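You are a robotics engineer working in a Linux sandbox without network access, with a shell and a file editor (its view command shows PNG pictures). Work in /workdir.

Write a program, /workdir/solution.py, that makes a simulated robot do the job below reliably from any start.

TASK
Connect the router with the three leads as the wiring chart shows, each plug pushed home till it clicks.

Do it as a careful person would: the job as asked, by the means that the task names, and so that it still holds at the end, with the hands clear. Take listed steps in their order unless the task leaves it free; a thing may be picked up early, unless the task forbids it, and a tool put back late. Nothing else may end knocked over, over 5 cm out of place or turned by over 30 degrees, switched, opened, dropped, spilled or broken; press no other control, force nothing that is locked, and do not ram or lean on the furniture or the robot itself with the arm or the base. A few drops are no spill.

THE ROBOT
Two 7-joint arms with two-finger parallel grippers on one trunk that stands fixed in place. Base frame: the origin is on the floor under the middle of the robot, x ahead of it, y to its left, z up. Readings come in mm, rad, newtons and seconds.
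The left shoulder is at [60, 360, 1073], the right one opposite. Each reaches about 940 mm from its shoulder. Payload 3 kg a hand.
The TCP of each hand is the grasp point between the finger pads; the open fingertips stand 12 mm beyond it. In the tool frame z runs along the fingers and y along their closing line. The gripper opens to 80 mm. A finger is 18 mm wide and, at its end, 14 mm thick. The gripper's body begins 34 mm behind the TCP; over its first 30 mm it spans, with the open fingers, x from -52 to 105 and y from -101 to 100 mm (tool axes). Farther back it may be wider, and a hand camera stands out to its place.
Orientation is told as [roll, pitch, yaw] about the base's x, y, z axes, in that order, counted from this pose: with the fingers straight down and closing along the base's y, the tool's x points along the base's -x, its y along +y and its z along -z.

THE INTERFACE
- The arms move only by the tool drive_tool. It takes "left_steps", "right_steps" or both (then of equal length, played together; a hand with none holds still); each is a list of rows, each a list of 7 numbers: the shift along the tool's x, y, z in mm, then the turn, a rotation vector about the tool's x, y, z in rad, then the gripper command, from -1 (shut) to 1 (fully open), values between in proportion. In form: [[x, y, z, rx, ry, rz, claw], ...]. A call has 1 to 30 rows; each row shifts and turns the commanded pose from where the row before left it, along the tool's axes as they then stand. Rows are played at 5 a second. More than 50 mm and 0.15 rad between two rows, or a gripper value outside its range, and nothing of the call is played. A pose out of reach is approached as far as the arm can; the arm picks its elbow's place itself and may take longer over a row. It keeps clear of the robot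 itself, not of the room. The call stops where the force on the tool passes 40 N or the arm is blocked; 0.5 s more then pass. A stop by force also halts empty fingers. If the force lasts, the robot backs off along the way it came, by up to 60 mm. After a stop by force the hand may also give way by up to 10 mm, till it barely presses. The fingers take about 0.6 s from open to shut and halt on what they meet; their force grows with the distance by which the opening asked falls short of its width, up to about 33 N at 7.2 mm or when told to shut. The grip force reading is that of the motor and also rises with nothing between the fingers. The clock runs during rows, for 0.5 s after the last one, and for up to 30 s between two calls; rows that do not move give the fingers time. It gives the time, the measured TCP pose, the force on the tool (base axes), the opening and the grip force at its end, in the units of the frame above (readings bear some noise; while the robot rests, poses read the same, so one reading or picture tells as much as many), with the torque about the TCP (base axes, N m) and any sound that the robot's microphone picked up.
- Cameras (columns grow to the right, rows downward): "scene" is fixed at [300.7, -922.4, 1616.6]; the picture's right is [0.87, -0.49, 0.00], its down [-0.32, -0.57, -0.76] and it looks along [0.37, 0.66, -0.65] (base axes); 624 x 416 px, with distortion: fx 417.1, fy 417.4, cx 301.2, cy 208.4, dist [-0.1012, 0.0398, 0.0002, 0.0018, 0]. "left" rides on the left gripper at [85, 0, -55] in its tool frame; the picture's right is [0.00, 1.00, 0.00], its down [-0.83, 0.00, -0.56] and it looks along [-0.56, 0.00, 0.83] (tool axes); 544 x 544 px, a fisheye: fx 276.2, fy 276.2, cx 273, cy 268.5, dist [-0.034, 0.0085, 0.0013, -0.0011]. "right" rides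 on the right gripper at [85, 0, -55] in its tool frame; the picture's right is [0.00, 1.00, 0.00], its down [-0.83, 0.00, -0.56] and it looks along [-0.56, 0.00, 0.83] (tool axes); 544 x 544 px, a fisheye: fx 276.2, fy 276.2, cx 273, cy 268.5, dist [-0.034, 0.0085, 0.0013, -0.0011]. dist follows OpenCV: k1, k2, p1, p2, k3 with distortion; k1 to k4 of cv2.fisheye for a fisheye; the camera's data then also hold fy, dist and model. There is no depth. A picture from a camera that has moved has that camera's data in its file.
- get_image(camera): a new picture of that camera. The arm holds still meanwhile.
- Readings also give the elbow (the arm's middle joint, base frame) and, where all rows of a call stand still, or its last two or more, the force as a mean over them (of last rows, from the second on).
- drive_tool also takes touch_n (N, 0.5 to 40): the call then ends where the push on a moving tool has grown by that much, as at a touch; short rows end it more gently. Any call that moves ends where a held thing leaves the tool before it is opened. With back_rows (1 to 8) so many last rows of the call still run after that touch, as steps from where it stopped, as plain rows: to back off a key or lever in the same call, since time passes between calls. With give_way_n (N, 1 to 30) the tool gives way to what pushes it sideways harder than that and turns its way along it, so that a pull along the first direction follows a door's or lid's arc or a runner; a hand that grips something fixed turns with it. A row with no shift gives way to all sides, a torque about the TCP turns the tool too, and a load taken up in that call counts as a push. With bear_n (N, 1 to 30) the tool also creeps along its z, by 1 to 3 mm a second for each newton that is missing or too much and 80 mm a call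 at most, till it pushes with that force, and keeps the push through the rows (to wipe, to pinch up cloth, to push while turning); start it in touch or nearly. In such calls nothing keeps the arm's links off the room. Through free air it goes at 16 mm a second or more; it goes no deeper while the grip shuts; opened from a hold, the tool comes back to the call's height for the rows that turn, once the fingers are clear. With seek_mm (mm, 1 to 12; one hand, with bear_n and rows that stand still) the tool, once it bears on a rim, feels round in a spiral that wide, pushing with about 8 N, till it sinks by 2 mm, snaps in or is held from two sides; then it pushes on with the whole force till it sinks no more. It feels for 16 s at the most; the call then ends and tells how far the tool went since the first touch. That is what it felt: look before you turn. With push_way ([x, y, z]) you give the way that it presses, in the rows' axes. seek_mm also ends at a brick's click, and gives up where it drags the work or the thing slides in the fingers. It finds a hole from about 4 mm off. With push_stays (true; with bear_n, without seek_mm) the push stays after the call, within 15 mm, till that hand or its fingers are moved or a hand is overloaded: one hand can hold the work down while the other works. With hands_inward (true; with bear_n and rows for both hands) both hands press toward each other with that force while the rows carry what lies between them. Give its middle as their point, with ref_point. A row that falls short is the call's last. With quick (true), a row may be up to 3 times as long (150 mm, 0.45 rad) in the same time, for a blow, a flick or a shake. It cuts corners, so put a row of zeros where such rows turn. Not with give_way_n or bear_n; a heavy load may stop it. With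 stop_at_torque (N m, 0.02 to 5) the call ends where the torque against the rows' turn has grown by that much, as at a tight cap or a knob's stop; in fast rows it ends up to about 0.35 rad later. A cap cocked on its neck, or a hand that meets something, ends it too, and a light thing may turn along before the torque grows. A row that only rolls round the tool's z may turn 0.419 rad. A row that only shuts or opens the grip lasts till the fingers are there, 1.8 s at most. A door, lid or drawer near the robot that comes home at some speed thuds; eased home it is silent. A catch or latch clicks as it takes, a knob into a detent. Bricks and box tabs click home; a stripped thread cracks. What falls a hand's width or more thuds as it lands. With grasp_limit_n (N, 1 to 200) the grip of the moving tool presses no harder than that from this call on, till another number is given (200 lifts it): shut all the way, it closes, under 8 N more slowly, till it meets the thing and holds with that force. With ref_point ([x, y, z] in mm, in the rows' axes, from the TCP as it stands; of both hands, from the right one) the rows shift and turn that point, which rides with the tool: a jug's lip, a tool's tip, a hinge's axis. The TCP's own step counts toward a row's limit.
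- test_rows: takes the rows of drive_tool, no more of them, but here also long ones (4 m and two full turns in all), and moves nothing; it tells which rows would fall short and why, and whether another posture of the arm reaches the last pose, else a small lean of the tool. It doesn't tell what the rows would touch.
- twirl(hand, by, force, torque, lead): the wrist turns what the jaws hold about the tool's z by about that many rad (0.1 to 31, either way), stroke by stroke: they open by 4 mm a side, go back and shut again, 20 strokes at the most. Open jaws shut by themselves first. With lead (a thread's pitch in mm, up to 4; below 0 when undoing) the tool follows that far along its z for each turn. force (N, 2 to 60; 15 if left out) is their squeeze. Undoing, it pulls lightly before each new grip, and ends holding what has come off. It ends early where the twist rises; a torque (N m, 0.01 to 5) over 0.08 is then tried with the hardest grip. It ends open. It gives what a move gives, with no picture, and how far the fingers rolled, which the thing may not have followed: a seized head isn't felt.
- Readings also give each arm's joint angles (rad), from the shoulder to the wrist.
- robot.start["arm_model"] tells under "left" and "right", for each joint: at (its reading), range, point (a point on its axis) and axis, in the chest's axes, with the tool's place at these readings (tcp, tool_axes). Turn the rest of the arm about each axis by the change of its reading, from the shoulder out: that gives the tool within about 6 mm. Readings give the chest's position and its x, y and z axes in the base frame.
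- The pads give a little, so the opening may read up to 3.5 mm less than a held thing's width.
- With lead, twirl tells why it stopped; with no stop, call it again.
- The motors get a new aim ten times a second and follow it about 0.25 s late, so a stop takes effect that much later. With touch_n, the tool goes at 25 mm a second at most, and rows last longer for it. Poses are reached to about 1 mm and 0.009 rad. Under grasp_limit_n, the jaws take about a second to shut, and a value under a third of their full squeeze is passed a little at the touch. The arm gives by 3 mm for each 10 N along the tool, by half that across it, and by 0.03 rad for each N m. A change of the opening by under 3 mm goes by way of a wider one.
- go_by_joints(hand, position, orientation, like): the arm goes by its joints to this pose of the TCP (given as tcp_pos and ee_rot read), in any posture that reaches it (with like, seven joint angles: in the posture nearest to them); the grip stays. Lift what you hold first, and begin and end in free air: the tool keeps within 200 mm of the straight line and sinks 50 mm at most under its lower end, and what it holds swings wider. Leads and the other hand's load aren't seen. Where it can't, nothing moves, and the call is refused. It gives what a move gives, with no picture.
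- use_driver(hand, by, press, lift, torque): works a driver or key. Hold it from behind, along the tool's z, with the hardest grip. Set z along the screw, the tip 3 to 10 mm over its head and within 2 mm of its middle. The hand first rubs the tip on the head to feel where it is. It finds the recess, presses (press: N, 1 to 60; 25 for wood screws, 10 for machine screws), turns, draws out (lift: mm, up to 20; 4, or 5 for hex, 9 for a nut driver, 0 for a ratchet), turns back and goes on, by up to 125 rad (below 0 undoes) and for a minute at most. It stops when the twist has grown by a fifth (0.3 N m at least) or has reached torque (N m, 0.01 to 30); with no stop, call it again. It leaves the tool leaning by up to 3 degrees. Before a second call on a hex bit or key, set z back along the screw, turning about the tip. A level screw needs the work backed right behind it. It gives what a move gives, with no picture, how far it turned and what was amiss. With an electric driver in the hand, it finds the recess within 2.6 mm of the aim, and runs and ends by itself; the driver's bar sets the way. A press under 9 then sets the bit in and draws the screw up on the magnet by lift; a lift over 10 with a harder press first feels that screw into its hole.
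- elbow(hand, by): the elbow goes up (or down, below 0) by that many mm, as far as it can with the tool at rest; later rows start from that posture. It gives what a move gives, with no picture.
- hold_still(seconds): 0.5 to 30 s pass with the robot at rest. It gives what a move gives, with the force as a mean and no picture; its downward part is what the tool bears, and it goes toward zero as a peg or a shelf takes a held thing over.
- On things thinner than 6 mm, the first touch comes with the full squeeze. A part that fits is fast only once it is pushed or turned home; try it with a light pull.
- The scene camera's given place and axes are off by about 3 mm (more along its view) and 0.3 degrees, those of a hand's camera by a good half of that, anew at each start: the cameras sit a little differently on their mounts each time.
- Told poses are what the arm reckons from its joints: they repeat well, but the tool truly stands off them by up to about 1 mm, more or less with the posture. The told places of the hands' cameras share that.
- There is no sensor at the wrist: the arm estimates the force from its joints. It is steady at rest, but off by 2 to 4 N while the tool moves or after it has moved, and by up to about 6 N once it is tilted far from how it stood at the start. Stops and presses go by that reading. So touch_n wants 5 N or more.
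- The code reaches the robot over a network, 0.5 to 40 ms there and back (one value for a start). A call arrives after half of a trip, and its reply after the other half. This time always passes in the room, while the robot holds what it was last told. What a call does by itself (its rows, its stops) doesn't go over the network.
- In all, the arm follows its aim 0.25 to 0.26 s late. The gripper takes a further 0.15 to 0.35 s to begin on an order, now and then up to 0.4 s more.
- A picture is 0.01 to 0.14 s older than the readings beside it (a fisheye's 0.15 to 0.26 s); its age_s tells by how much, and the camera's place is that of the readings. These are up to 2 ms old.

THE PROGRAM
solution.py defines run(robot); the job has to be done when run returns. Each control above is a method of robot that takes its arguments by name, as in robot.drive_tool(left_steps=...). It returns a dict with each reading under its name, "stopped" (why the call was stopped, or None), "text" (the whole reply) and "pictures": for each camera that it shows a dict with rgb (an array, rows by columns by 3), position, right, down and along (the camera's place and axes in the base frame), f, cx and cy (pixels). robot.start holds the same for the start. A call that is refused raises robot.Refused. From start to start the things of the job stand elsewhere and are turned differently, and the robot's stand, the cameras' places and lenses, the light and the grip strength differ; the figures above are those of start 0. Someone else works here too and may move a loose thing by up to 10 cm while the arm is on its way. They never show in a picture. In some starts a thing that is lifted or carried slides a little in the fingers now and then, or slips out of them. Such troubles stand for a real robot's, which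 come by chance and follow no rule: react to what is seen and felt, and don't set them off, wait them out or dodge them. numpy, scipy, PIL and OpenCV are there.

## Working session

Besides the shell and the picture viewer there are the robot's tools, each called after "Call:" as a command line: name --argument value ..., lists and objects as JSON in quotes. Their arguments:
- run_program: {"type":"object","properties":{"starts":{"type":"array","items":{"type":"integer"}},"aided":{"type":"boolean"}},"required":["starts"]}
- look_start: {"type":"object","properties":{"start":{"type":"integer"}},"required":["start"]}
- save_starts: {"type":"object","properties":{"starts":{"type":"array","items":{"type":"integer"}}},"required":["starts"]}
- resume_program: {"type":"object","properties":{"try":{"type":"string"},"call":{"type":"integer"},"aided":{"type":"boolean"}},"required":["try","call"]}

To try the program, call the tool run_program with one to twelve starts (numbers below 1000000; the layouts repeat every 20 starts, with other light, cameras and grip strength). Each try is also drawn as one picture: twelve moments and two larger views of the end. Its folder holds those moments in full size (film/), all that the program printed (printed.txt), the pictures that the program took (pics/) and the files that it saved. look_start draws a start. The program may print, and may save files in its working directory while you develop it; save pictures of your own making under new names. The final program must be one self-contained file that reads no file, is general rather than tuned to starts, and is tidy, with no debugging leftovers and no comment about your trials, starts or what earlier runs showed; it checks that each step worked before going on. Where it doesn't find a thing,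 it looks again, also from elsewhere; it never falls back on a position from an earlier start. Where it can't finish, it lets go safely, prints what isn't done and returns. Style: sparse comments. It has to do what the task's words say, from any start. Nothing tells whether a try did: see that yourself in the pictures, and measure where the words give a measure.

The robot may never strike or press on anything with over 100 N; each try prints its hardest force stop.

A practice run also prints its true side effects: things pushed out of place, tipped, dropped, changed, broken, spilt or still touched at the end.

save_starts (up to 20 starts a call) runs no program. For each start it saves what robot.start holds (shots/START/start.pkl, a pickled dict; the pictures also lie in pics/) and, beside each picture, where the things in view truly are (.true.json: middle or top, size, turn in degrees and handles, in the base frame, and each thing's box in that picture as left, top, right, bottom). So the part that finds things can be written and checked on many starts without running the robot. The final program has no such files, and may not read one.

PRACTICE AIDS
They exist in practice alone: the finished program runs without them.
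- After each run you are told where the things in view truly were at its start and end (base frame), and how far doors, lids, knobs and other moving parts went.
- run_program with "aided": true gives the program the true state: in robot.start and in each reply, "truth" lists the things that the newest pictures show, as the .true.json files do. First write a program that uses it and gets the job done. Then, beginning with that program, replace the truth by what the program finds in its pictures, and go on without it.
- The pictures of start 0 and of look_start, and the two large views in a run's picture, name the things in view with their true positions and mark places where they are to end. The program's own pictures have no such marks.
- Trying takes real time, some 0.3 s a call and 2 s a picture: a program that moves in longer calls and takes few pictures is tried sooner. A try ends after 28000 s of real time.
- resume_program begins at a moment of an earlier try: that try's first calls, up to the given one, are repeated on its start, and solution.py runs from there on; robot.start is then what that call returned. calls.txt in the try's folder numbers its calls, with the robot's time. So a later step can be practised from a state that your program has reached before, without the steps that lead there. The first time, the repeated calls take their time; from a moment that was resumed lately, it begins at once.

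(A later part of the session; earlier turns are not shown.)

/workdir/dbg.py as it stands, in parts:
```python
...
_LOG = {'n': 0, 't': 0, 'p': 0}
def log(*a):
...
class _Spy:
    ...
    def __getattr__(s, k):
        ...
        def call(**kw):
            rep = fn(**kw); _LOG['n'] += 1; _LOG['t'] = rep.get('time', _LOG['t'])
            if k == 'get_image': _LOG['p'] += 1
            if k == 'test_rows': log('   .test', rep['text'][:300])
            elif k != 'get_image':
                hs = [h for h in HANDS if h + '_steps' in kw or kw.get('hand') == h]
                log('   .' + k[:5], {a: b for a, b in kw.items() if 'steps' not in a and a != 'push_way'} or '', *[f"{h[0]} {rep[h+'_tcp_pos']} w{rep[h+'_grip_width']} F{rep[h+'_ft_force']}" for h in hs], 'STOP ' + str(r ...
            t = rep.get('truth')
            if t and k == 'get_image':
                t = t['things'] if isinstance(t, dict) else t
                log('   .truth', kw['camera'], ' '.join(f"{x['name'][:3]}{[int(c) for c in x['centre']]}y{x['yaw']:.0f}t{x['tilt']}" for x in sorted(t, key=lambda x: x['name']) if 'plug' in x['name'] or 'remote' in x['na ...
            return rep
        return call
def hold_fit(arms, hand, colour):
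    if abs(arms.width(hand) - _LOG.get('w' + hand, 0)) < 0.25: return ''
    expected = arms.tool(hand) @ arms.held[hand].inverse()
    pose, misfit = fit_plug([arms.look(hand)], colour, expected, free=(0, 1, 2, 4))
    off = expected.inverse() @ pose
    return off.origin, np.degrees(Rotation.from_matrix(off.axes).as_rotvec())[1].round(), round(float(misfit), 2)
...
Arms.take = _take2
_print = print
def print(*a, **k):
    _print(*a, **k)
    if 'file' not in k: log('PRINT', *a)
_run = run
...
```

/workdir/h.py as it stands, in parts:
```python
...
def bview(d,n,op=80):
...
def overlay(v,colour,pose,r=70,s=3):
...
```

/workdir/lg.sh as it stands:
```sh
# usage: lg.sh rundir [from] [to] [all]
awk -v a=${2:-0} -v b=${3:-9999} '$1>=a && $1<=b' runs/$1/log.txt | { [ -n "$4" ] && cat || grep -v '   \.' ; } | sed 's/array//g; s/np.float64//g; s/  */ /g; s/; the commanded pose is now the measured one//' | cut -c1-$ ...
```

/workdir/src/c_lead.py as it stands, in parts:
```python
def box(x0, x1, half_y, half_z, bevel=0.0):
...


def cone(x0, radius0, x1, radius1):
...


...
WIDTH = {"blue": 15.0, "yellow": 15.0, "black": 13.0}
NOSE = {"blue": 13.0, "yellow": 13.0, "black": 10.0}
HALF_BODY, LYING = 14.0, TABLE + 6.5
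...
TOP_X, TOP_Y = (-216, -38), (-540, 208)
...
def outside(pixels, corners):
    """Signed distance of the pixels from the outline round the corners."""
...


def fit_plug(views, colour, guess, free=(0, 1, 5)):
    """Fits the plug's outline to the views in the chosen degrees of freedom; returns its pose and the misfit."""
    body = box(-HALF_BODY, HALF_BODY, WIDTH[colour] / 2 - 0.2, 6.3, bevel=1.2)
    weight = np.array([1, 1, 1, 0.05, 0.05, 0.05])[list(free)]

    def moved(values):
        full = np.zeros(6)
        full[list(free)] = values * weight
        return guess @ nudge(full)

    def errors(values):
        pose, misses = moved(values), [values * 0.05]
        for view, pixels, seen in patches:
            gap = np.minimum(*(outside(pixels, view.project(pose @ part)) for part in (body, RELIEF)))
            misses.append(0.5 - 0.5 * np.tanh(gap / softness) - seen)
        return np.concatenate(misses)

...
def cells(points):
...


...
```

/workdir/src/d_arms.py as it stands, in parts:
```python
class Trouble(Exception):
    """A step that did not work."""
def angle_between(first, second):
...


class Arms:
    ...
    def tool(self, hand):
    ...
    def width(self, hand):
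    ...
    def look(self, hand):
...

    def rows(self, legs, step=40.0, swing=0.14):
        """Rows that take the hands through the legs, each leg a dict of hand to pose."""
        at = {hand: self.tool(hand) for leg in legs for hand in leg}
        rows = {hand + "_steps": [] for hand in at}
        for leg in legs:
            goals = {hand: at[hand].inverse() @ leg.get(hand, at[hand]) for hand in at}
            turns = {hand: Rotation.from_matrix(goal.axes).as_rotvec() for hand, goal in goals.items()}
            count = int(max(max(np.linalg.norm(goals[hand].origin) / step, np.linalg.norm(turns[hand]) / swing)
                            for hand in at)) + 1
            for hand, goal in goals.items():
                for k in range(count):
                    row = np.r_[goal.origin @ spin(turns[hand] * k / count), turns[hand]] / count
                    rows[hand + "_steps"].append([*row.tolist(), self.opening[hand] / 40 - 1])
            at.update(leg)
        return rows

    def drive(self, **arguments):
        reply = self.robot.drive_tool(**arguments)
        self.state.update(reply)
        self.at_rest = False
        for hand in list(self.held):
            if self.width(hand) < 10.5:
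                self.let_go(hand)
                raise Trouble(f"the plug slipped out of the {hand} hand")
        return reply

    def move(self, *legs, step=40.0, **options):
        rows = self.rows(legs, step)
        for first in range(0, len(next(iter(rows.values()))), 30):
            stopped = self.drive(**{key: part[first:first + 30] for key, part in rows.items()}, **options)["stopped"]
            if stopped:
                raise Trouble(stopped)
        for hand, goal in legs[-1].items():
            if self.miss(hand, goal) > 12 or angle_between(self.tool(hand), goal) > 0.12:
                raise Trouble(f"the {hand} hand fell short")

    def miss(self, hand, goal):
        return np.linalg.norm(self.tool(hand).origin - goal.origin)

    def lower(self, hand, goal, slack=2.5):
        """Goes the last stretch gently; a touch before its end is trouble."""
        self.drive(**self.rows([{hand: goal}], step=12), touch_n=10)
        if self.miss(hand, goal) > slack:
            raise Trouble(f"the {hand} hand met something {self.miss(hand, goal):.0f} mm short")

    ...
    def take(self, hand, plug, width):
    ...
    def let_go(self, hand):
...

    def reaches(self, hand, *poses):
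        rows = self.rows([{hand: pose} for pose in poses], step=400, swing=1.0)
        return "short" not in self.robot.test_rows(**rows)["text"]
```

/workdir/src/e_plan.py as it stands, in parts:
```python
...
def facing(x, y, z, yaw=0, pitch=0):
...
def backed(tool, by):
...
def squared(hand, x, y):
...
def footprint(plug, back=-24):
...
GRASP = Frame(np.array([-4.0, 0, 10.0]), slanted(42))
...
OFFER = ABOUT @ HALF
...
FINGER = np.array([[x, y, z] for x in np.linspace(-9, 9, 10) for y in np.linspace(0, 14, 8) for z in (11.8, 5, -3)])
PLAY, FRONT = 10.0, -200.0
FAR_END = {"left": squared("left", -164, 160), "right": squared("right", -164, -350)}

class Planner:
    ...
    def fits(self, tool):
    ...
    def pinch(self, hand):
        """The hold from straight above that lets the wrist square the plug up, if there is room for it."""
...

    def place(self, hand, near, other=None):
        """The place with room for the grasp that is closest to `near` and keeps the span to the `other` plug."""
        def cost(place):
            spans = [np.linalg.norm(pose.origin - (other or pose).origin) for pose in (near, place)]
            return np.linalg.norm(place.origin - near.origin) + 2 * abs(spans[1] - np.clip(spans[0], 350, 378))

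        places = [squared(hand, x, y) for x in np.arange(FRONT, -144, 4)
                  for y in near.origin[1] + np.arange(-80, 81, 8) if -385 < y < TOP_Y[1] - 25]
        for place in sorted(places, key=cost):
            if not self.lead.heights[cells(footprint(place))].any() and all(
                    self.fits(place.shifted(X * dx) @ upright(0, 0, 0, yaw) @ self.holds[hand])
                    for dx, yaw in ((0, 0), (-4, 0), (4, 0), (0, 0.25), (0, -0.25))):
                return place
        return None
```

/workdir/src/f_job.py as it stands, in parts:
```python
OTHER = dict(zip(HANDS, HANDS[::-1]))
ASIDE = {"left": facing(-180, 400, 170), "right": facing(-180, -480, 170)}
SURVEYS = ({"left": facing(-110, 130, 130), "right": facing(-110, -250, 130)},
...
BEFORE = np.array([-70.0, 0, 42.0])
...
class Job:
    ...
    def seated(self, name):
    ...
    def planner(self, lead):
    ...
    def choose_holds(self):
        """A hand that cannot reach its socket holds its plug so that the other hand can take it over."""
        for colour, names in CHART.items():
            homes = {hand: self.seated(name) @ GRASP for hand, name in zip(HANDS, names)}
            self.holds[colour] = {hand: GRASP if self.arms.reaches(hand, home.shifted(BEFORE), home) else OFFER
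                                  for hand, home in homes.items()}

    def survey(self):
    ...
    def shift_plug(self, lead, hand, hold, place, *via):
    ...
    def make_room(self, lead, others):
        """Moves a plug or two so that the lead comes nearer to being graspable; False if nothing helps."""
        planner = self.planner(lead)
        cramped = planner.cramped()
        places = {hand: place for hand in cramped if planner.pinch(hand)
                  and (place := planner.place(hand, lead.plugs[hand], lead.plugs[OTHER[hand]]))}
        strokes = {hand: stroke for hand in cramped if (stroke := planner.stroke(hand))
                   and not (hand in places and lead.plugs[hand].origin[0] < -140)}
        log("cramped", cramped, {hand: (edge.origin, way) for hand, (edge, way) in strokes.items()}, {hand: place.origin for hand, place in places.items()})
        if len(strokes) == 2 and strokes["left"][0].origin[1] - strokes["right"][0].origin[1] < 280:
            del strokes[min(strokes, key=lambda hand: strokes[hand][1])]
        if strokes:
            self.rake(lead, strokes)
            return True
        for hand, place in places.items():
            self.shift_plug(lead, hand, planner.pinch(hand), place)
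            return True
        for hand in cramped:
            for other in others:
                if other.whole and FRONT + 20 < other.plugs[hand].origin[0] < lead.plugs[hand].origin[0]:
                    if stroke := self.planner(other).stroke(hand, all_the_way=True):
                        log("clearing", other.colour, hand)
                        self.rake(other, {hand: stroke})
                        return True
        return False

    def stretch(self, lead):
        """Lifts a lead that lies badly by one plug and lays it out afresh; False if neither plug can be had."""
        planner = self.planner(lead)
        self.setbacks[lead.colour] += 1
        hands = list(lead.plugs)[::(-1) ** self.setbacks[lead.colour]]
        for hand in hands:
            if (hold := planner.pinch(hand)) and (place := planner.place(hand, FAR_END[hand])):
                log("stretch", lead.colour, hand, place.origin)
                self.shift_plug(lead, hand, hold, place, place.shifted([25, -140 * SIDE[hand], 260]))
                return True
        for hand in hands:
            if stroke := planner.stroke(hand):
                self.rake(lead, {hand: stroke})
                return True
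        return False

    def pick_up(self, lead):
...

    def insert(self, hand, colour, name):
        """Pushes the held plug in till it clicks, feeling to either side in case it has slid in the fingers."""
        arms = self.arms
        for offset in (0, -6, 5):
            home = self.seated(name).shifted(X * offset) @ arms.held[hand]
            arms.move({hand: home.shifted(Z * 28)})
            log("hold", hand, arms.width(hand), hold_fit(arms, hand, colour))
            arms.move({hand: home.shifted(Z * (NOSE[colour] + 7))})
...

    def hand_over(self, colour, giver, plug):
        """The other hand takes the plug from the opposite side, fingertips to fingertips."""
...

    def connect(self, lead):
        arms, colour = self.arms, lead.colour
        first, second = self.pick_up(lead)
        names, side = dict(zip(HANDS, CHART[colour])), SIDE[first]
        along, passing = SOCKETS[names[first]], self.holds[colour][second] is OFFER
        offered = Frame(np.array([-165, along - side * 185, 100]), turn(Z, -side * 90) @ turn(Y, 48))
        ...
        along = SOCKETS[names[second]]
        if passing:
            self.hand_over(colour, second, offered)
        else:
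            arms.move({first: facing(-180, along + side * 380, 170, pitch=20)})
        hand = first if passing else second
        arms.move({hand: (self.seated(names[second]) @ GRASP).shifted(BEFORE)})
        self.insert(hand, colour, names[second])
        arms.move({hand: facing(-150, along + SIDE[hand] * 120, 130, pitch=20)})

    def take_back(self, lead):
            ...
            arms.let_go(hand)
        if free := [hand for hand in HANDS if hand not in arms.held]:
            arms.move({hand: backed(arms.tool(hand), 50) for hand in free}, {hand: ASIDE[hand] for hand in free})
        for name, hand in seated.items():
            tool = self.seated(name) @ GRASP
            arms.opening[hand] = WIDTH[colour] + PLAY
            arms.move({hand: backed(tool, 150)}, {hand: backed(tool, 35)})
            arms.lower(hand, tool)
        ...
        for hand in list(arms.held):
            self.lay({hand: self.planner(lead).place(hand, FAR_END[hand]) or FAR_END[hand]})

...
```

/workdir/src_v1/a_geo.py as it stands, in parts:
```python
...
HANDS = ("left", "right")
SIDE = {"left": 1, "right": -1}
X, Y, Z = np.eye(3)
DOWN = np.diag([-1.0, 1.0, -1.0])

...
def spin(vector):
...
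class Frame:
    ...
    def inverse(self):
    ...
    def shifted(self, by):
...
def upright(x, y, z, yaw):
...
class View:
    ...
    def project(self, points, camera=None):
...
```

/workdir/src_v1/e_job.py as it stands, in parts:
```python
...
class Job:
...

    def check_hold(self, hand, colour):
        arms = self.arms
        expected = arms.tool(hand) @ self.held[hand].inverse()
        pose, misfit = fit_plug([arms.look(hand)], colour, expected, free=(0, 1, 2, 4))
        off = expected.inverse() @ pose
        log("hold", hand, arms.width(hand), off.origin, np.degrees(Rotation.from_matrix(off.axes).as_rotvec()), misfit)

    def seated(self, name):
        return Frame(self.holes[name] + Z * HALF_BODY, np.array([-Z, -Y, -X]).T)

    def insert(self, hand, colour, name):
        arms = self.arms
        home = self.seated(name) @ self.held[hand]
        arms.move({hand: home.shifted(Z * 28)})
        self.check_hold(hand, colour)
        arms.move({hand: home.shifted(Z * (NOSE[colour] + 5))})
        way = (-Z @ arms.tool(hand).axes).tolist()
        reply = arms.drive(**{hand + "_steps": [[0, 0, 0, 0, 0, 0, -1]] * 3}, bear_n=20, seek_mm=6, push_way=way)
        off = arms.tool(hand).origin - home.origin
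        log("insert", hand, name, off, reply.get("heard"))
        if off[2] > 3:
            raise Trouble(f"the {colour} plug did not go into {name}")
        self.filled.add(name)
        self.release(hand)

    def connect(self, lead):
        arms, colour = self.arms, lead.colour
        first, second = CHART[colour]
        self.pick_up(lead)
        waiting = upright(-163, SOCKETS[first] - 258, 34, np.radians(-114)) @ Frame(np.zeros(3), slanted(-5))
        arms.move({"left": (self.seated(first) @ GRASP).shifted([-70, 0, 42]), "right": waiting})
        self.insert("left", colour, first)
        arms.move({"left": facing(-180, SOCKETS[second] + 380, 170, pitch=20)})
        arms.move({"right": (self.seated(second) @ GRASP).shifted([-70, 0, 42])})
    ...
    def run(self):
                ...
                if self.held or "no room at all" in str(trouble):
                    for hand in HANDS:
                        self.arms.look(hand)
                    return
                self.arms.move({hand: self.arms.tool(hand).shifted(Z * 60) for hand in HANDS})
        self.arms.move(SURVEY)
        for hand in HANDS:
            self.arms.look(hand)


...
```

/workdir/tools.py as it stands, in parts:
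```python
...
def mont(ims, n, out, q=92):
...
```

```bash
cd /workdir && n=$(grep -m1 'not where' runs/012_start21/log.txt | awk '{print $1}'); W=230 sh lg.sh 012_start21 $((n-22)) $((n+22)) | grep -v ' hold '; p=$(grep -m1 'not where' runs/012_start21/log.txt | awk '{print $3}' | tr -d p); cat > t21.py <<E
from h import *
ims=[]
for k in ($p-3,$p-2,$p):
    v=bview('012_start21',k,25); ims+=overlay(v,'blue',upright(-164,165,LYING,np.pi/2),60,3)[:1]
mont(ims,3,'v/a.jpg')
E
python3 t21.py; grep -h 'insert' runs/012*/log.txt | grep snap | awk '{$1=$2=$3="";print}' | grep -o '\[.*\]' | tr -d '[]' | awk '{if ($1>2.5||$1<-2.5||$2>2.5||$2<-2.5||$3>2.5||$3<-2.5) print}'
```

```text
306 448.4 p61 leads [('blue', 'whole', '', [([-163.8, 165.5, 90.6]), ([-169.4, -216.2, -90.4])]), ('yellow', 'whole', 'covered', [([-116.4, 148.8, 82.8]), ([-199. , -220.9, -109.9])])]
306 448.4 p61 cramped ['right'] {} {}
306 448.4 p61 stretch blue left [-164. 160. -39.5]
309 454.0 p62 look left [-164. 160.3 -39.5] 89.973 0.043 moved [-0.2 -5.3 0. ]
321 472.3 p64 leads [('blue', 'whole', '', [([-163.7, 164.4, 90.4]), ([-169.7, -217.6, -90.7])]), ('yellow', 'whole', 'covered', [([-116.6, 148.6, 82.9]), ([-198.8, -221. , -109.9])])]
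321 472.3 p64 stretch blue left [-164. 160. -39.5]
324 477.6 p65 look left [-163.8 157.6 -39.5] 90.175 0.044 moved [-0. -6.8 0. ]
324 477.6 p65 PRINT Trying again: the blue plug is not where it was seen
329 484.2 p67 leads [('blue', 'whole', '', [([-163.7, 164.3, 90.2]), ([-169.8, -217.6, -90.8])]), ('yellow', 'whole', 'covered', [([-116.5, 148.6, 82.7]), ([-199. , -221.1, -110.1])])]
329 484.2 p67 cramped ['right'] {} {}
329 484.2 p67 stretch blue left [-164. 160. -39.5]
332 489.7 p68 look left [-163.8 157.5 -39.5] 89.922 0.042 moved [-0.2 -6.9 0. ]
332 489.7 p68 PRINT Trying again: the blue plug is not where it was seen
337 497.2 p70 leads [('blue', 'whole', '', [([-163.8, 164.2, 90.4]), ([-169.8, -217.5, -91. ])]), ('yellow', 'whole', 'covered', [([-116.5, 148.5, 82.7]), ([-198.9, -221.1, -109.7])])]
337 497.2 p70 cramped ['right'] {} {}
337 497.2 p70 stretch blue left [-164. 160. -39.5]
340 502.6 p71 look left [-163.7 157.6 -39.5] 90.084 0.047 moved [ 0. -6.7 0. ]
340 502.6 p71 PRINT Trying again: the blue plug is not where it was seen
345 509.4 p73 leads [('blue', 'whole', '', [([-163.5, 164.1, 90.2]), ([-169.9, -217.6, -90.8])]), ('yellow', 'whole', 'covered', [([-116.3, 148.3, 83. ]), ([-199.1, -221.1, -109.9])])]
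345 509.4 p73 stretch blue left [-164. 160. -39.5]
-1.6 -0.1 3.5
-1.6 -0.2 4.2
 0.2 -0.4 2.6
```

View /workdir/v/a.jpg

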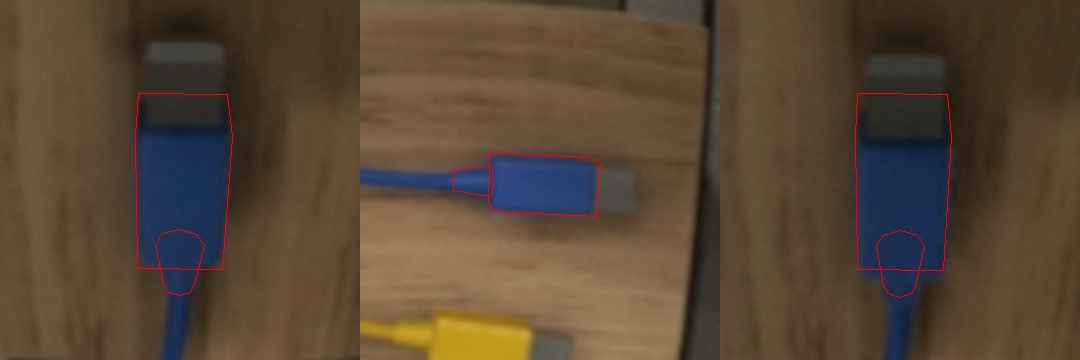

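```bash
cd /workdir && python3 - <<'E'
def sub(f,*pairs):
    s=open(f).read()
    for a,b in pairs:
        assert s.count(a)==1,(f,a,s.count(a))
        s=s.replace(a,b)
    open(f,'w').write(s)
sub('src/c_lead.py',
('''    weight = np.array([1, 1, 1''','''    nose = cone(HALF_BODY, 2.8, 24, 2.8) if colour == "black" else box(HALF_BODY, 27, 6.2, 4.2)
    weight = np.array([1, 1, 1'''),
('''            misses.append(0.5 - 0.5''','''            if (pose.inverse() @ view.camera.origin)[0] > HALF_BODY:
                gap = np.maximum(gap, -outside(pixels, view.project(pose @ nose)))
            misses.append(0.5 - 0.5'''))
s=open('src/d_arms.py').read()
a=s.index('    def rows(');b=s.index('    def drive(')
s=s[:a]+'''    def rows(self, goals, step, swing=0.14):
        """Rows that take the hands straight to their goals, all together."""
        ways = {hand: self.tool(hand).inverse() @ goal for hand, goal in goals.items()}
        turns = {hand: Rotation.from_matrix(way.axes).as_rotvec() for hand, way in ways.items()}
        count = max(max(np.linalg.norm(ways[hand].origin) / step, np.linalg.norm(turns[hand]) / swing) for hand in ways)
        count = min(int(count) + 1, 30)
        return {hand + "_steps": [[*(way.origin @ spin(turns[hand] * k / count) / count).tolist(),
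                                   *(turns[hand] / count).tolist(), self.opening[hand] / 40 - 1] for k in range(count)]
                for hand, way in ways.items()}

'''+s[b:]
a=s.index('    def move(');b=s.index('    def miss(')
s=s[:a]+'''    def move(self, *legs, step=40.0):
        """Goes through the legs, each a dict of hand to pose."""
        for goals in legs:
            if stopped := self.drive(**self.rows(goals, step))["stopped"]:
                raise Trouble(stopped)
            for hand, goal in goals.items():
                if self.miss(hand, goal) > 12 or angle_between(self.tool(hand), goal) > 0.12:
                    raise Trouble(f"the {hand} hand fell short")

'''+s[b:]
s=s.replace("self.rows([{hand: goal}], step=12)","self.rows({hand: goal}, step=12)")
a=s.index('    def reaches(')
s=s[:a]+'''    def push(self, hand):
        """Presses the held plug down, feeling for the hole; True if it clicks."""
        reply = self.drive(**{hand + "_steps": [[0, 0, 0, 0, 0, 0, -1]] * 3}, bear_n=20, seek_mm=6,
                           push_way=(-Z @ self.tool(hand).axes).tolist())
        return "snap" in str(reply.get("heard"))

    def reaches(self, goals):
        return "stretched" not in self.robot.test_rows(**self.rows(goals, step=60))["text"]


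'''
open('src/d_arms.py','w').write(s)
s=open('src/e_plan.py').read()
a=s.index('    def place(')
s=s[:a]+'''    def free(self, hand, place):
        return not self.lead.heights[cells(footprint(place))].any() and all(
            self.fits(place.shifted(X * dx) @ upright(0, 0, 0, yaw) @ self.holds[hand])
            for dx, yaw in ((0, 0), (-4, 0), (4, 0), (0, 0.25), (0, -0.25)))

    def places(self, hand, near, cost=lambda place: 0):
        """Places with room for the grasp, the nearest first."""
        places = [squared(hand, x, y) for x in np.arange(FRONT, -144, 4)
                  for y in near[1] + np.arange(-80, 81, 8) if -385 < y < TOP_Y[1] - 25]
        places.sort(key=lambda place: np.linalg.norm(place.origin[:2] - near[:2]) + cost(place))
        return (place for place in places if self.free(hand, place))

    def place_nearby(self, hand):
        """A better place for this plug that leaves the other one where it is."""
        plug, other = self.lead.plugs[hand].origin, self.lead.plugs[OTHER[hand]].origin
        span = np.clip(np.linalg.norm(plug - other), LENGTH - 30, LENGTH - 2)
        return next(self.places(hand, plug, lambda place: 2 * abs(np.linalg.norm(place.origin - other) - span)), None)

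    def place_at_end(self, hand, inward=0):
        """A place for this plug at its end of the table, if possible with room for the one that trails behind."""
        near = FAR_END[hand] - SIDE[hand] * inward * Y
        for place in self.places(hand, near):
            if self.free(OTHER[hand], place @ upright(-LENGTH, 0, 0, np.pi)):
                return place
        return next(self.places(hand, near), squared(hand, *near[:2]))


'''
s=s.replace('''PLAY, FRONT = 10.0, -200.0
FAR_END = {"left": squared("left", -164, 160), "right": squared("right", -164, -350)}''','''PLAY, FRONT, LENGTH = 10.0, -200.0, 380.0
FAR_END = {"left": np.array([-164.0, 160, LYING]), "right": np.array([-164.0, -350, LYING])}''')
open('src/e_plan.py','w').write(s)
sub('src/a_geo.py',('''SIDE = {"left": 1, "right": -1}
''','''SIDE = {"left": 1, "right": -1}
OTHER = {"left": "right", "right": "left"}
'''))
s=open('src/f_job.py').read()
a=s.index('    def insert(');b=s.index('    def hand_over(')
s=s[:a]+'''    def check_hold(self, hand, colour):
        expected = self.arms.tool(hand) @ self.arms.held[hand].inverse()
        pose, misfit = fit_plug([self.arms.look(hand)], colour, expected, free=(0, 1, 2, 4))
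        log("hold", hand, self.arms.width(hand), (expected.inverse() @ pose).origin, np.degrees(Rotation.from_matrix((expected.inverse() @ pose).axes).as_rotvec())[1], misfit)
        if misfit < 0.2 and abs((expected.inverse() @ pose).origin[0]) > 7:
            raise Trouble(f"the {colour} plug has slid in the {hand} hand")

    def insert(self, hand, colour, name):
        """Pushes the held plug in till it clicks, trying to either side in case it sits askew in the fingers."""
        arms, seat = self.arms, self.seated(name)
        for offset in (0, -6, 5):
            home = seat.shifted(X * offset) @ arms.held[hand]
            arms.move({hand: home.shifted(Z * BEFORE[2])})
            self.check_hold(hand, colour)
            arms.move({hand: home.shifted(Z * (NOSE[colour] + 7))}, step=10)
            clicked = arms.push(hand)
            log("insert", hand, name, offset, arms.tool(hand).origin - home.origin, clicked)
            if not clicked and arms.tool(hand).origin[2] < home.origin[2] - 2:
                # The fingers have slid down the plug: take it again higher up.
                arms.let_go(hand)
                arms.move({hand: (seat @ GRASP).shifted(Z * 8)})
                arms.take(hand, seat.shifted(Z * 6), WIDTH[colour])
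                clicked = arms.push(hand)
                log("regrip", hand, arms.tool(hand).origin - home.origin, clicked)
            if clicked:
                self.filled[name] = hand
                arms.let_go(hand)
                arms.move({hand: backed(arms.tool(hand), 55)})
                return
            arms.move({hand: arms.tool(hand).shifted(Z * 14)}, step=8)
        raise Trouble(f"the {colour} plug did not click into {name}")

'''+s[b:]
open('src/f_job.py','w').write(s)
sub('src/f_job.py',
('OTHER = dict(zip(HANDS, HANDS[::-1]))\n',''),
('''            homes = {hand: self.seated(name) @ GRASP for hand, name in zip(HANDS, names)}
            self.holds[colour] = {hand: GRASP if self.arms.reaches(hand, home.shifted(BEFORE), home) else OFFER
                                  for hand, home in homes.items()}
''','''            self.holds[colour] = {hand: GRASP if self.arms.reaches({**ASIDE, hand: self.seated(name) @ GRASP})
                                  else OFFER for hand, name in zip(HANDS, names)}
'''),
('''        places = {hand: place for hand in cramped if planner.pinch(hand)
                  and (place := planner.place(hand, lead.plugs[hand], lead.plugs[OTHER[hand]]))}
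''','''        places = {hand: place for hand in cramped if planner.pinch(hand) and (place := planner.place_nearby(hand))}
'''),
('''        self.setbacks[lead.colour] += 1
        hands = list(lead.plugs)[::(-1) ** self.setbacks[lead.colour]]
        for hand in hands:
            if (hold := planner.pinch(hand)) and (place := planner.place(hand, FAR_END[hand])):
                log("stretch", lead.colour, hand, place.origin)
                self.shift_plug(lead, hand, hold, place, place.shifted([25, -140 * SIDE[hand], 260]))
                return True
''','''        self.setbacks[lead.colour] += 1
        tries = self.setbacks[lead.colour]
        hands = list(lead.plugs)[::(-1) ** tries]
        for hand in hands:
            if hold := planner.pinch(hand):
                place = planner.place_at_end(hand, inward=40 * (tries // 2 % 3))
                log("stretch", lead.colour, hand, place.origin)
                self.shift_plug(lead, hand, hold, place,
                                place.shifted([20, -140 * SIDE[hand], 100 if lead.whole else 280]))
                return True
'''),
('''        first, second = self.pick_up(lead)
''','''        first, second = self.pick_up(lead)
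        self.setbacks[colour] = 0
'''),
('''        if passing:
            self.hand_over(colour, second, offered)
        else:
            arms.move({first: facing(-180, along + side * 380, 170, pitch=20)})
''','''        arms.move({first: facing(-180, along + side * 380, 170, pitch=20)})
        if passing:
            self.hand_over(colour, second, offered)
'''),
('''        if free := [hand for hand in HANDS if hand not in arms.held]:
            arms.move({hand: backed(arms.tool(hand), 50) for hand in free}, {hand: ASIDE[hand] for hand in free})
''','''        for hand in HANDS:
            if hand not in arms.held:
                if arms.tool(hand).origin[2] < 40:
                    arms.move({hand: backed(arms.tool(hand), 45)})
                arms.move({hand: ASIDE[hand]})
'''),
("arms.move({hand: backed(tool, 150)}, {hand: backed(tool, 35)})","arms.move({hand: tool.shifted(BEFORE)}, {hand: backed(tool, 35)})"),
("self.planner(lead).place(hand, FAR_END[hand]) or FAR_END[hand]","self.planner(lead).place_at_end(hand)"),
)
s=open('dbg.py').read()
a=s.index('def hold_fit');b=s.index('_print = print')
s=s[:a]+s[b:]
s=s.replace("    _print(*a, **k)\n    if 'file' not in k: log('PRINT', *a)","""    if 'file' in k: return _print(*a, **k)
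    log('PRINT', *a); _LOG['pr'] = _LOG.get('pr', 0) + 1
    if _LOG['pr'] < 5 or 'again' not in a[0]: _print(*a, **k)""")
s=s.replace("            t = rep.get('truth')","            if k == 'drive_tool' and 'short' in rep['text']: log('SHORT', [l for l in rep['text'].split(chr(10)) if 'short' in l][0][:220])\n            t = rep.get('truth')")
open('dbg.py','w').write(s)
E
sh build.sh; cat > t22.py <<'E'
from h import *
for d,ks,c,g in (('012_start21',(62,65),'blue',upright(-164,165,LYING,np.pi/2)),('012_start21',(28,),'blue',upright(-151.3,-226.1,LYING,np.radians(-96.6))),('012_start21',(24,),'blue',upright(-181,149.2,LYING,np.radians(108.8)))):
    for k in ks:
        p,m=fit_plug([bview(d,k,25)],c,g); print(k,p.origin-g.origin,m)
E
python3 t22.py; python3 t16.py | grep -E ' 11 |^0\.' | awk '{printf "%s | ", $0} NR%3==0 {print ""}'; python3 t20.py
```

```text
991 solution.py
62 [0.  0.4 0. ] 0.014457831325301205
65 [ 0.2 -2.4  0. ] 0.015644171779141104
28 [-0.2  0.   0. ] 0.013654851830331202
24 [ 0.1 -0.3  0. ] 0.0008941877794336811
010_start21 11 [0.4 1.5] -0.1 0.077 0.036 | 010_start22 11 [-0.1  0.1] -0.0 0.017 0.015 | 010_start23 11 [0.1 1.2] -0.4 0.034 0.014 | 
010_start24 11 [0.  1.4] -0.4 0.042 0.007 | 010_start25 11 [-0.   0.1] -0.0 0.044 0.033 | 010_start26 11 [-0.1  0.2] -0.0 0.008 0.007 | 
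010_start28 11 [1.3 0.6] -1.9 0.159 0.044 | 010_start29 11 [0.1 0.9] -0.1 0.039 0.008 | 010_start30 11 [0.  0.1] -0.1 0.025 0.020 | 
010_start31 11 [0.1 0.7] -0.4 0.12 0.079 | 010_start32 11 [-0.1  0.1] -0.1 0.035 0.012 | 010_start33 11 [0. 1.] -0.3 0.037 0.008 | 
0.025895996947178593 0.09505703422053231 | 113 0
```

```bash
cd /workdir && ls && cat build.sh && wc -l src/*.py dbg.py && cat src/f_job.py
```

```text
build.sh
dbg.py
e1.py
h.py
kin.py
lg.sh
lib0.py
mkexp.sh
pics
runs
shots
solution.py
src
src_v1
start0
t1.py
t10.py
t11.py
t12.py
t13.py
t14.py
t15.py
t16.py
t17.py
t18.py
t19.py
t2.py
t20.py
t21.py
t22.py
t3.py
t4.py
t5.py
t6.py
t7.py
t8.py
t9.py
tools.py
v
cd /workdir; cat src/*.py > solution.py; [ "$1" = final ] || cat dbg.py >> solution.py; python3 -c "import ast;ast.parse(open('solution.py').read())"; wc -l solution.py
  115 src/a_geo.py
   89 src/b_sock.py
  189 src/c_lead.py
  104 src/d_arms.py
  128 src/e_plan.py
  333 src/f_job.py
   33 dbg.py
  991 total
ASIDE = {"left": facing(-180, 400, 170), "right": facing(-180, -480, 170)}
SURVEYS = ({"left": facing(-110, 130, 130), "right": facing(-110, -250, 130)},
           {"left": facing(-125, -10, 150), "right": facing(-125, -370, 150)})
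INSPECTION = {"left": facing(-125, 80, 120, pitch=25), "right": facing(-125, -190, 120, pitch=25)}
CALIBRATION = (((-60, 20, 85), -50, 8), ((-90, 0, 100), 35, 25), ((-45, -60, 70), 0, 8))
BEFORE = np.array([-70.0, 0, 42.0])
ROUNDS = 40


class Job:
    def __init__(self, robot):
        self.arms = Arms(robot)
        self.holes, self.holds = {}, {}
        self.filled = {}
        self.setbacks = dict.fromkeys(CHART, 0)
        self.in_hand = None

    def todo(self):
        return [colour for colour, names in CHART.items() if not all(name in self.filled for name in names)]

    def seated(self, name):
        return Frame(self.holes[name] + Z * HALF_BODY, np.array([-Z, -Y, -X]).T)

    def planner(self, lead):
        return Planner(lead, self.holds[lead.colour], self.filled)

    def locate_sockets(self):
        arms = self.arms
        views = [arms.raw_view(hand, arms.robot.start["pictures"][hand]) for hand in HANDS]
        for shift in (0, 130, -130, None):
            rough, score = spot_router(views)
            if score > 0.7:
                arms.board, views = rough, []
                for poses in [{hand: facing(x, -50 + SIDE[hand] * (180 + y), z, SIDE[hand] * yaw, pitch)
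                               for hand in HANDS} for (x, y, z), yaw, pitch in CALIBRATION] + [SURVEYS[0]]:
                    arms.move(poses)
                    views += [arms.raw_view(hand) for hand in HANDS]
                if fit := fit_board(views, rough):
                    arms.board, arms.mounts, self.holes = fit
                    return
            if shift is not None:
                arms.board = upright(0, 0, 0, 0)
                arms.move({hand: facing(650, shift + SIDE[hand] * 170, 1080) for hand in HANDS})
                views = [arms.raw_view(hand) for hand in HANDS]
        raise Trouble("the sockets were not found")

    def choose_holds(self):
        """A hand that cannot reach its socket holds its plug so that the other hand can take it over."""
        for colour, names in CHART.items():
            self.holds[colour] = {hand: GRASP if self.arms.reaches({**ASIDE, hand: self.seated(name) @ GRASP})
                                  else OFFER for hand, name in zip(HANDS, names)}

    def survey(self):
        """The leads that are still to do, those on top and in front first."""
        arms, views = self.arms, []
        arms.opening = {hand: 80.0 for hand in HANDS}
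        for poses in SURVEYS:
            arms.move(poses)
            views += [arms.look(hand) for hand in HANDS]
            maps = colour_maps(views)
            leads = [find_lead(views, maps, colour) for colour in self.todo()]
            if all(lead.whole for lead in leads):
                break
        return sorted(leads, key=lambda lead: (lead.covered, lead.path[:, 0].mean() if lead.whole else FRONT))

    def look_again(self, hand, colour, plug, within=6):
        """The plug's pose from a close look."""
        view = self.arms.look(hand)
        pose, misfit = fit_plug([view], colour, plug)
        if misfit > 0.2:
            guesses = plug_candidates(colour_maps([view])[colour])
            guess = min(guesses, key=lambda guess: np.linalg.norm(guess.origin - plug.origin), default=plug)
            pose, misfit = fit_plug([view], colour, guess)
        log("look", hand, pose.origin, np.degrees(heading(pose)), misfit, "moved", pose.origin - plug.origin)
        if misfit > 0.2 or np.linalg.norm(pose.origin - plug.origin) > within or angle_between(pose, plug) > 0.6:
            raise Trouble(f"the {colour} plug is not where it was seen")
        return pose

    def rake(self, lead, strokes):
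        """Draws plugs that lie too near the devices towards the front with the shut fingers."""
        arms = self.arms
        for hand in strokes:
            arms.opening[hand] = 0.0
        arms.move({**ASIDE, **{hand: (edge @ RAKE).shifted(Z * 45) for hand, (edge, _) in strokes.items()}})
        for hand, (edge, _) in strokes.items():
            plug = self.look_again(hand, lead.colour, lead.plugs[hand])
            arms.lower(hand, (edge @ RAKE).shifted(plug.origin - lead.plugs[hand].origin))
        ends = {hand: upright(*(edge.origin - X * way), 0) @ RAKE for hand, (edge, way) in strokes.items()}
        arms.move(ends, step=15)
        back = {hand: end.shifted([6, 0, 2]) for hand, end in ends.items()}
        arms.move(back, {hand: pose.shifted(Z * 60) for hand, pose in back.items()})

    def lay(self, places):
        """Lays the held plugs on the table, one after the other."""
        arms = self.arms
        tools = {hand: place @ arms.held[hand] for hand, place in places.items()}
        arms.move({hand: raised(tool) for hand, tool in tools.items()}, step=25)
        for hand, tool in tools.items():
            arms.move({hand: tool.shifted(Z * 8)}, step=20)
            arms.lower(hand, tool.shifted(Z), slack=8)
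            arms.let_go(hand)
            arms.move({hand: tool.shifted(Z * 18)}, {hand: raised(tool, 50)})

    def shift_plug(self, lead, hand, hold, place, *via):
        arms = self.arms
        arms.opening[hand] = WIDTH[lead.colour] + PLAY
        arms.move({**ASIDE, hand: (lead.plugs[hand] @ hold).shifted(Z * 45)})
        plug = self.look_again(hand, lead.colour, lead.plugs[hand])
        arms.lower(hand, plug @ hold)
        arms.take(hand, plug, WIDTH[lead.colour])
        arms.move(*({hand: pose @ hold} for pose in (plug.shifted(Z * 25), *via)), step=20)
        self.lay({hand: place})

    def make_room(self, lead, others):
        """Moves a plug or two so that the lead comes nearer to being graspable; False if nothing helps."""
        planner = self.planner(lead)
        cramped = planner.cramped()
        places = {hand: place for hand in cramped if planner.pinch(hand) and (place := planner.place_nearby(hand))}
        strokes = {hand: stroke for hand in cramped if (stroke := planner.stroke(hand))
                   and not (hand in places and lead.plugs[hand].origin[0] < -140)}
        log("cramped", cramped, {hand: (edge.origin, way) for hand, (edge, way) in strokes.items()}, {hand: place.origin for hand, place in places.items()})
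        if len(strokes) == 2 and strokes["left"][0].origin[1] - strokes["right"][0].origin[1] < 280:
            del strokes[min(strokes, key=lambda hand: strokes[hand][1])]
        if strokes:
            self.rake(lead, strokes)
            return True
        for hand, place in places.items():
            self.shift_plug(lead, hand, planner.pinch(hand), place)
            return True
        for hand in cramped:
            for other in others:
                if other.whole and FRONT + 20 < other.plugs[hand].origin[0] < lead.plugs[hand].origin[0]:
                    if stroke := self.planner(other).stroke(hand, all_the_way=True):
                        log("clearing", other.colour, hand)
                        self.rake(other, {hand: stroke})
                        return True
        return False

    def stretch(self, lead):
        """Lifts a lead that lies badly by one plug and lays it out afresh; False if neither plug can be had."""
        planner = self.planner(lead)
        self.setbacks[lead.colour] += 1
        tries = self.setbacks[lead.colour]
        hands = list(lead.plugs)[::(-1) ** tries]
        for hand in hands:
            if hold := planner.pinch(hand):
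                place = planner.place_at_end(hand, inward=40 * (tries // 2 % 3))
                log("stretch", lead.colour, hand, place.origin)
                self.shift_plug(lead, hand, hold, place,
                                place.shifted([20, -140 * SIDE[hand], 100 if lead.whole else 280]))
                return True
        for hand in hands:
            if stroke := planner.stroke(hand):
                self.rake(lead, {hand: stroke})
                return True
        return False

    def pick_up(self, lead):
        arms, colour, holds = self.arms, lead.colour, self.holds[lead.colour]
        order = sorted(HANDS, key=lambda hand: holds[hand] is OFFER)
        waiting = {order[1]: raised(lead.plugs[order[1]] @ holds[order[1]], 50)}
        for hand, within in zip(order, (6, 60)):
            arms.opening[hand] = WIDTH[colour] + PLAY
            arms.move({**waiting, hand: (lead.plugs[hand] @ holds[hand]).shifted(Z * 35)})
            plug = self.look_again(hand, colour, lead.plugs[hand], within)
            tool = plug @ holds[hand]
            if np.linalg.norm(plug.origin - lead.plugs[hand].origin) > 4 and not self.planner(lead).fits(tool):
                raise Trouble(f"there is no room to grasp the {colour} plug")
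            arms.move({hand: tool.shifted(Z * 18)})
            arms.lower(hand, tool)
            arms.take(hand, plug, WIDTH[colour])
            clear = tool.shifted(Z * 30) if holds[hand] is OFFER else raised(tool)
            arms.move({hand: tool.shifted(Z * 10)}, {hand: clear}, step=20)
        return order

    def check_hold(self, hand, colour):
        expected = self.arms.tool(hand) @ self.arms.held[hand].inverse()
        pose, misfit = fit_plug([self.arms.look(hand)], colour, expected, free=(0, 1, 2, 4))
        log("hold", hand, self.arms.width(hand), (expected.inverse() @ pose).origin, np.degrees(Rotation.from_matrix((expected.inverse() @ pose).axes).as_rotvec())[1], misfit)
        if misfit < 0.2 and abs((expected.inverse() @ pose).origin[0]) > 7:
            raise Trouble(f"the {colour} plug has slid in the {hand} hand")

    def insert(self, hand, colour, name):
        """Pushes the held plug in till it clicks, trying to either side in case it sits askew in the fingers."""
        arms, seat = self.arms, self.seated(name)
        for offset in (0, -6, 5):
            home = seat.shifted(X * offset) @ arms.held[hand]
            arms.move({hand: home.shifted(Z * BEFORE[2])})
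            self.check_hold(hand, colour)
            arms.move({hand: home.shifted(Z * (NOSE[colour] + 7))}, step=10)
            clicked = arms.push(hand)
            log("insert", hand, name, offset, arms.tool(hand).origin - home.origin, clicked)
            if not clicked and arms.tool(hand).origin[2] < home.origin[2] - 2:
                # The fingers have slid down the plug: take it again higher up.
                arms.let_go(hand)
                arms.move({hand: (seat @ GRASP).shifted(Z * 8)})
                arms.take(hand, seat.shifted(Z * 6), WIDTH[colour])
                clicked = arms.push(hand)
                log("regrip", hand, arms.tool(hand).origin - home.origin, clicked)
            if clicked:
                self.filled[name] = hand
                arms.let_go(hand)
                arms.move({hand: backed(arms.tool(hand), 55)})
                return
            arms.move({hand: arms.tool(hand).shifted(Z * 14)}, step=8)
        raise Trouble(f"the {colour} plug did not click into {name}")

    def hand_over(self, colour, giver, plug):
        """The other hand takes the plug from the opposite side, fingertips to fingertips."""
        arms, taker = self.arms, OTHER[giver]
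        flipped = plug @ Frame(np.zeros(3), turn(X, 180))
        arms.opening[taker] = WIDTH[colour] + PLAY
        arms.move({taker: backed(flipped @ HALF, 260)})
        arms.move({giver: plug @ arms.held[giver], taker: backed(flipped @ HALF, 35)}, step=25)
        arms.lower(taker, flipped @ HALF)
        arms.take(taker, flipped, WIDTH[colour])
        arms.let_go(giver)
        arms.move({giver: backed(arms.tool(giver), 120)}, {giver: ASIDE[giver]})

    def connect(self, lead):
        arms, colour = self.arms, lead.colour
        first, second = self.pick_up(lead)
        self.setbacks[colour] = 0
        names, side = dict(zip(HANDS, CHART[colour])), SIDE[first]
        along, passing = SOCKETS[names[first]], self.holds[colour][second] is OFFER
        offered = Frame(np.array([-165, along - side * 185, 100]), turn(Z, -side * 90) @ turn(Y, 48))
        waiting = (offered @ OFFER).shifted([0, -side * 50, -20]) if passing else Frame(
            np.array([-163, along - side * 258, 34]), turn(Z, -side * 114) @ slanted(-5))
        arms.move({first: (self.seated(names[first]) @ GRASP).shifted(BEFORE), second: waiting})
        self.insert(first, colour, names[first])
        along = SOCKETS[names[second]]
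        arms.move({first: facing(-180, along + side * 380, 170, pitch=20)})
        if passing:
            self.hand_over(colour, second, offered)
        hand = first if passing else second
        arms.move({hand: (self.seated(names[second]) @ GRASP).shifted(BEFORE)})
        self.insert(hand, colour, names[second])
        arms.move({hand: facing(-150, along + SIDE[hand] * 120, 130, pitch=20)})

    def take_back(self, lead):
        """Gets the lead back onto the table and the hands clear; a plug that is in alone is pulled first."""
        arms, colour = self.arms, lead.colour
        seated = {name: self.filled[name] for name in CHART[colour] if name in self.filled and colour in self.todo()}
        for hand in set(seated.values()) & set(arms.held):
            arms.let_go(hand)
        for hand in HANDS:
            if hand not in arms.held:
                if arms.tool(hand).origin[2] < 40:
                    arms.move({hand: backed(arms.tool(hand), 45)})
                arms.move({hand: ASIDE[hand]})
        for name, hand in seated.items():
            tool = self.seated(name) @ GRASP
            arms.opening[hand] = WIDTH[colour] + PLAY
            arms.move({hand: tool.shifted(BEFORE)}, {hand: backed(tool, 35)})
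            arms.lower(hand, tool)
            del self.filled[name]
            arms.take(hand, self.seated(name), WIDTH[colour])
        for hand in list(arms.held):
            if (tool := arms.tool(hand)).origin[0] > -55:
                arms.move({hand: tool.shifted(Z * 28)}, step=8)
                arms.move({hand: tool.shifted(BEFORE)})
        if len(arms.held) == 2:
            self.lay(lead.plugs)
        for hand in list(arms.held):
            self.lay({hand: self.planner(lead).place_at_end(hand)})

    def inspect(self):
        """Forgets any socket whose hole still shows."""
        self.arms.move(INSPECTION)
        views = [self.arms.look(hand) for hand in HANDS]
        for name in list(self.filled):
            if any(find_hole(view, upright(*self.holes[name], 0), name, 3) is not None for view in views):
                print(f"{name} is empty again")
                del self.filled[name]

    def work_on(self, lead, others):
        """Takes the next step with the lead; False if there is none."""
        if any(name in self.filled for name in CHART[lead.colour]):
            self.take_back(lead)
            return True
        if not lead.whole or self.setbacks[lead.colour] % 3 == 2:
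            return self.stretch(lead)
        if self.planner(lead).cramped():
            return self.make_room(lead, others) or self.stretch(lead)
        self.connect(lead)
        return True

    def tidy_up(self):
        if self.in_hand:
            self.take_back(self.in_hand)
            self.in_hand = None

    def advance(self):
        """One step of the job; False once it is finished."""
        self.tidy_up()
        if self.todo():
            leads = self.survey()
            log("leads", [(lead.colour, "whole" * lead.whole, "covered" * int(lead.covered), [np.r_[p.origin[:2], np.degrees(heading(p))] for p in lead.plugs.values()]) for lead in leads])
            for lead in leads:
                self.in_hand = lead
                worked = self.work_on(lead, [other for other in leads if other is not lead])
                self.in_hand = None
                if worked:
                    return True
            raise Trouble("no plug can be got at")
        self.inspect()
        return bool(self.todo())

    def run(self):
        troubles = (Trouble, self.arms.robot.Refused)
        try:
            self.locate_sockets()
            self.choose_holds()
            log("board", self.arms.board.origin, [(c, h) for c in CHART for h in HANDS if self.holds[c][h] is OFFER])
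            for _ in range(ROUNDS):
                try:
                    if not self.advance():
                        break
                except troubles as trouble:
                    print(f"Trying again: {trouble}")
                    if self.in_hand:
                        self.setbacks[self.in_hand.colour] += 1
            self.tidy_up()
        except troubles as trouble:
            print(f"Giving up: {trouble}")
            for hand in list(self.arms.held):
                self.arms.let_go(hand)
        for colour in self.todo():
            print(f"Not done: the {colour} lead from {CHART[colour][0]} to {CHART[colour][1]}")


def run(robot):
    Job(robot).run()
```

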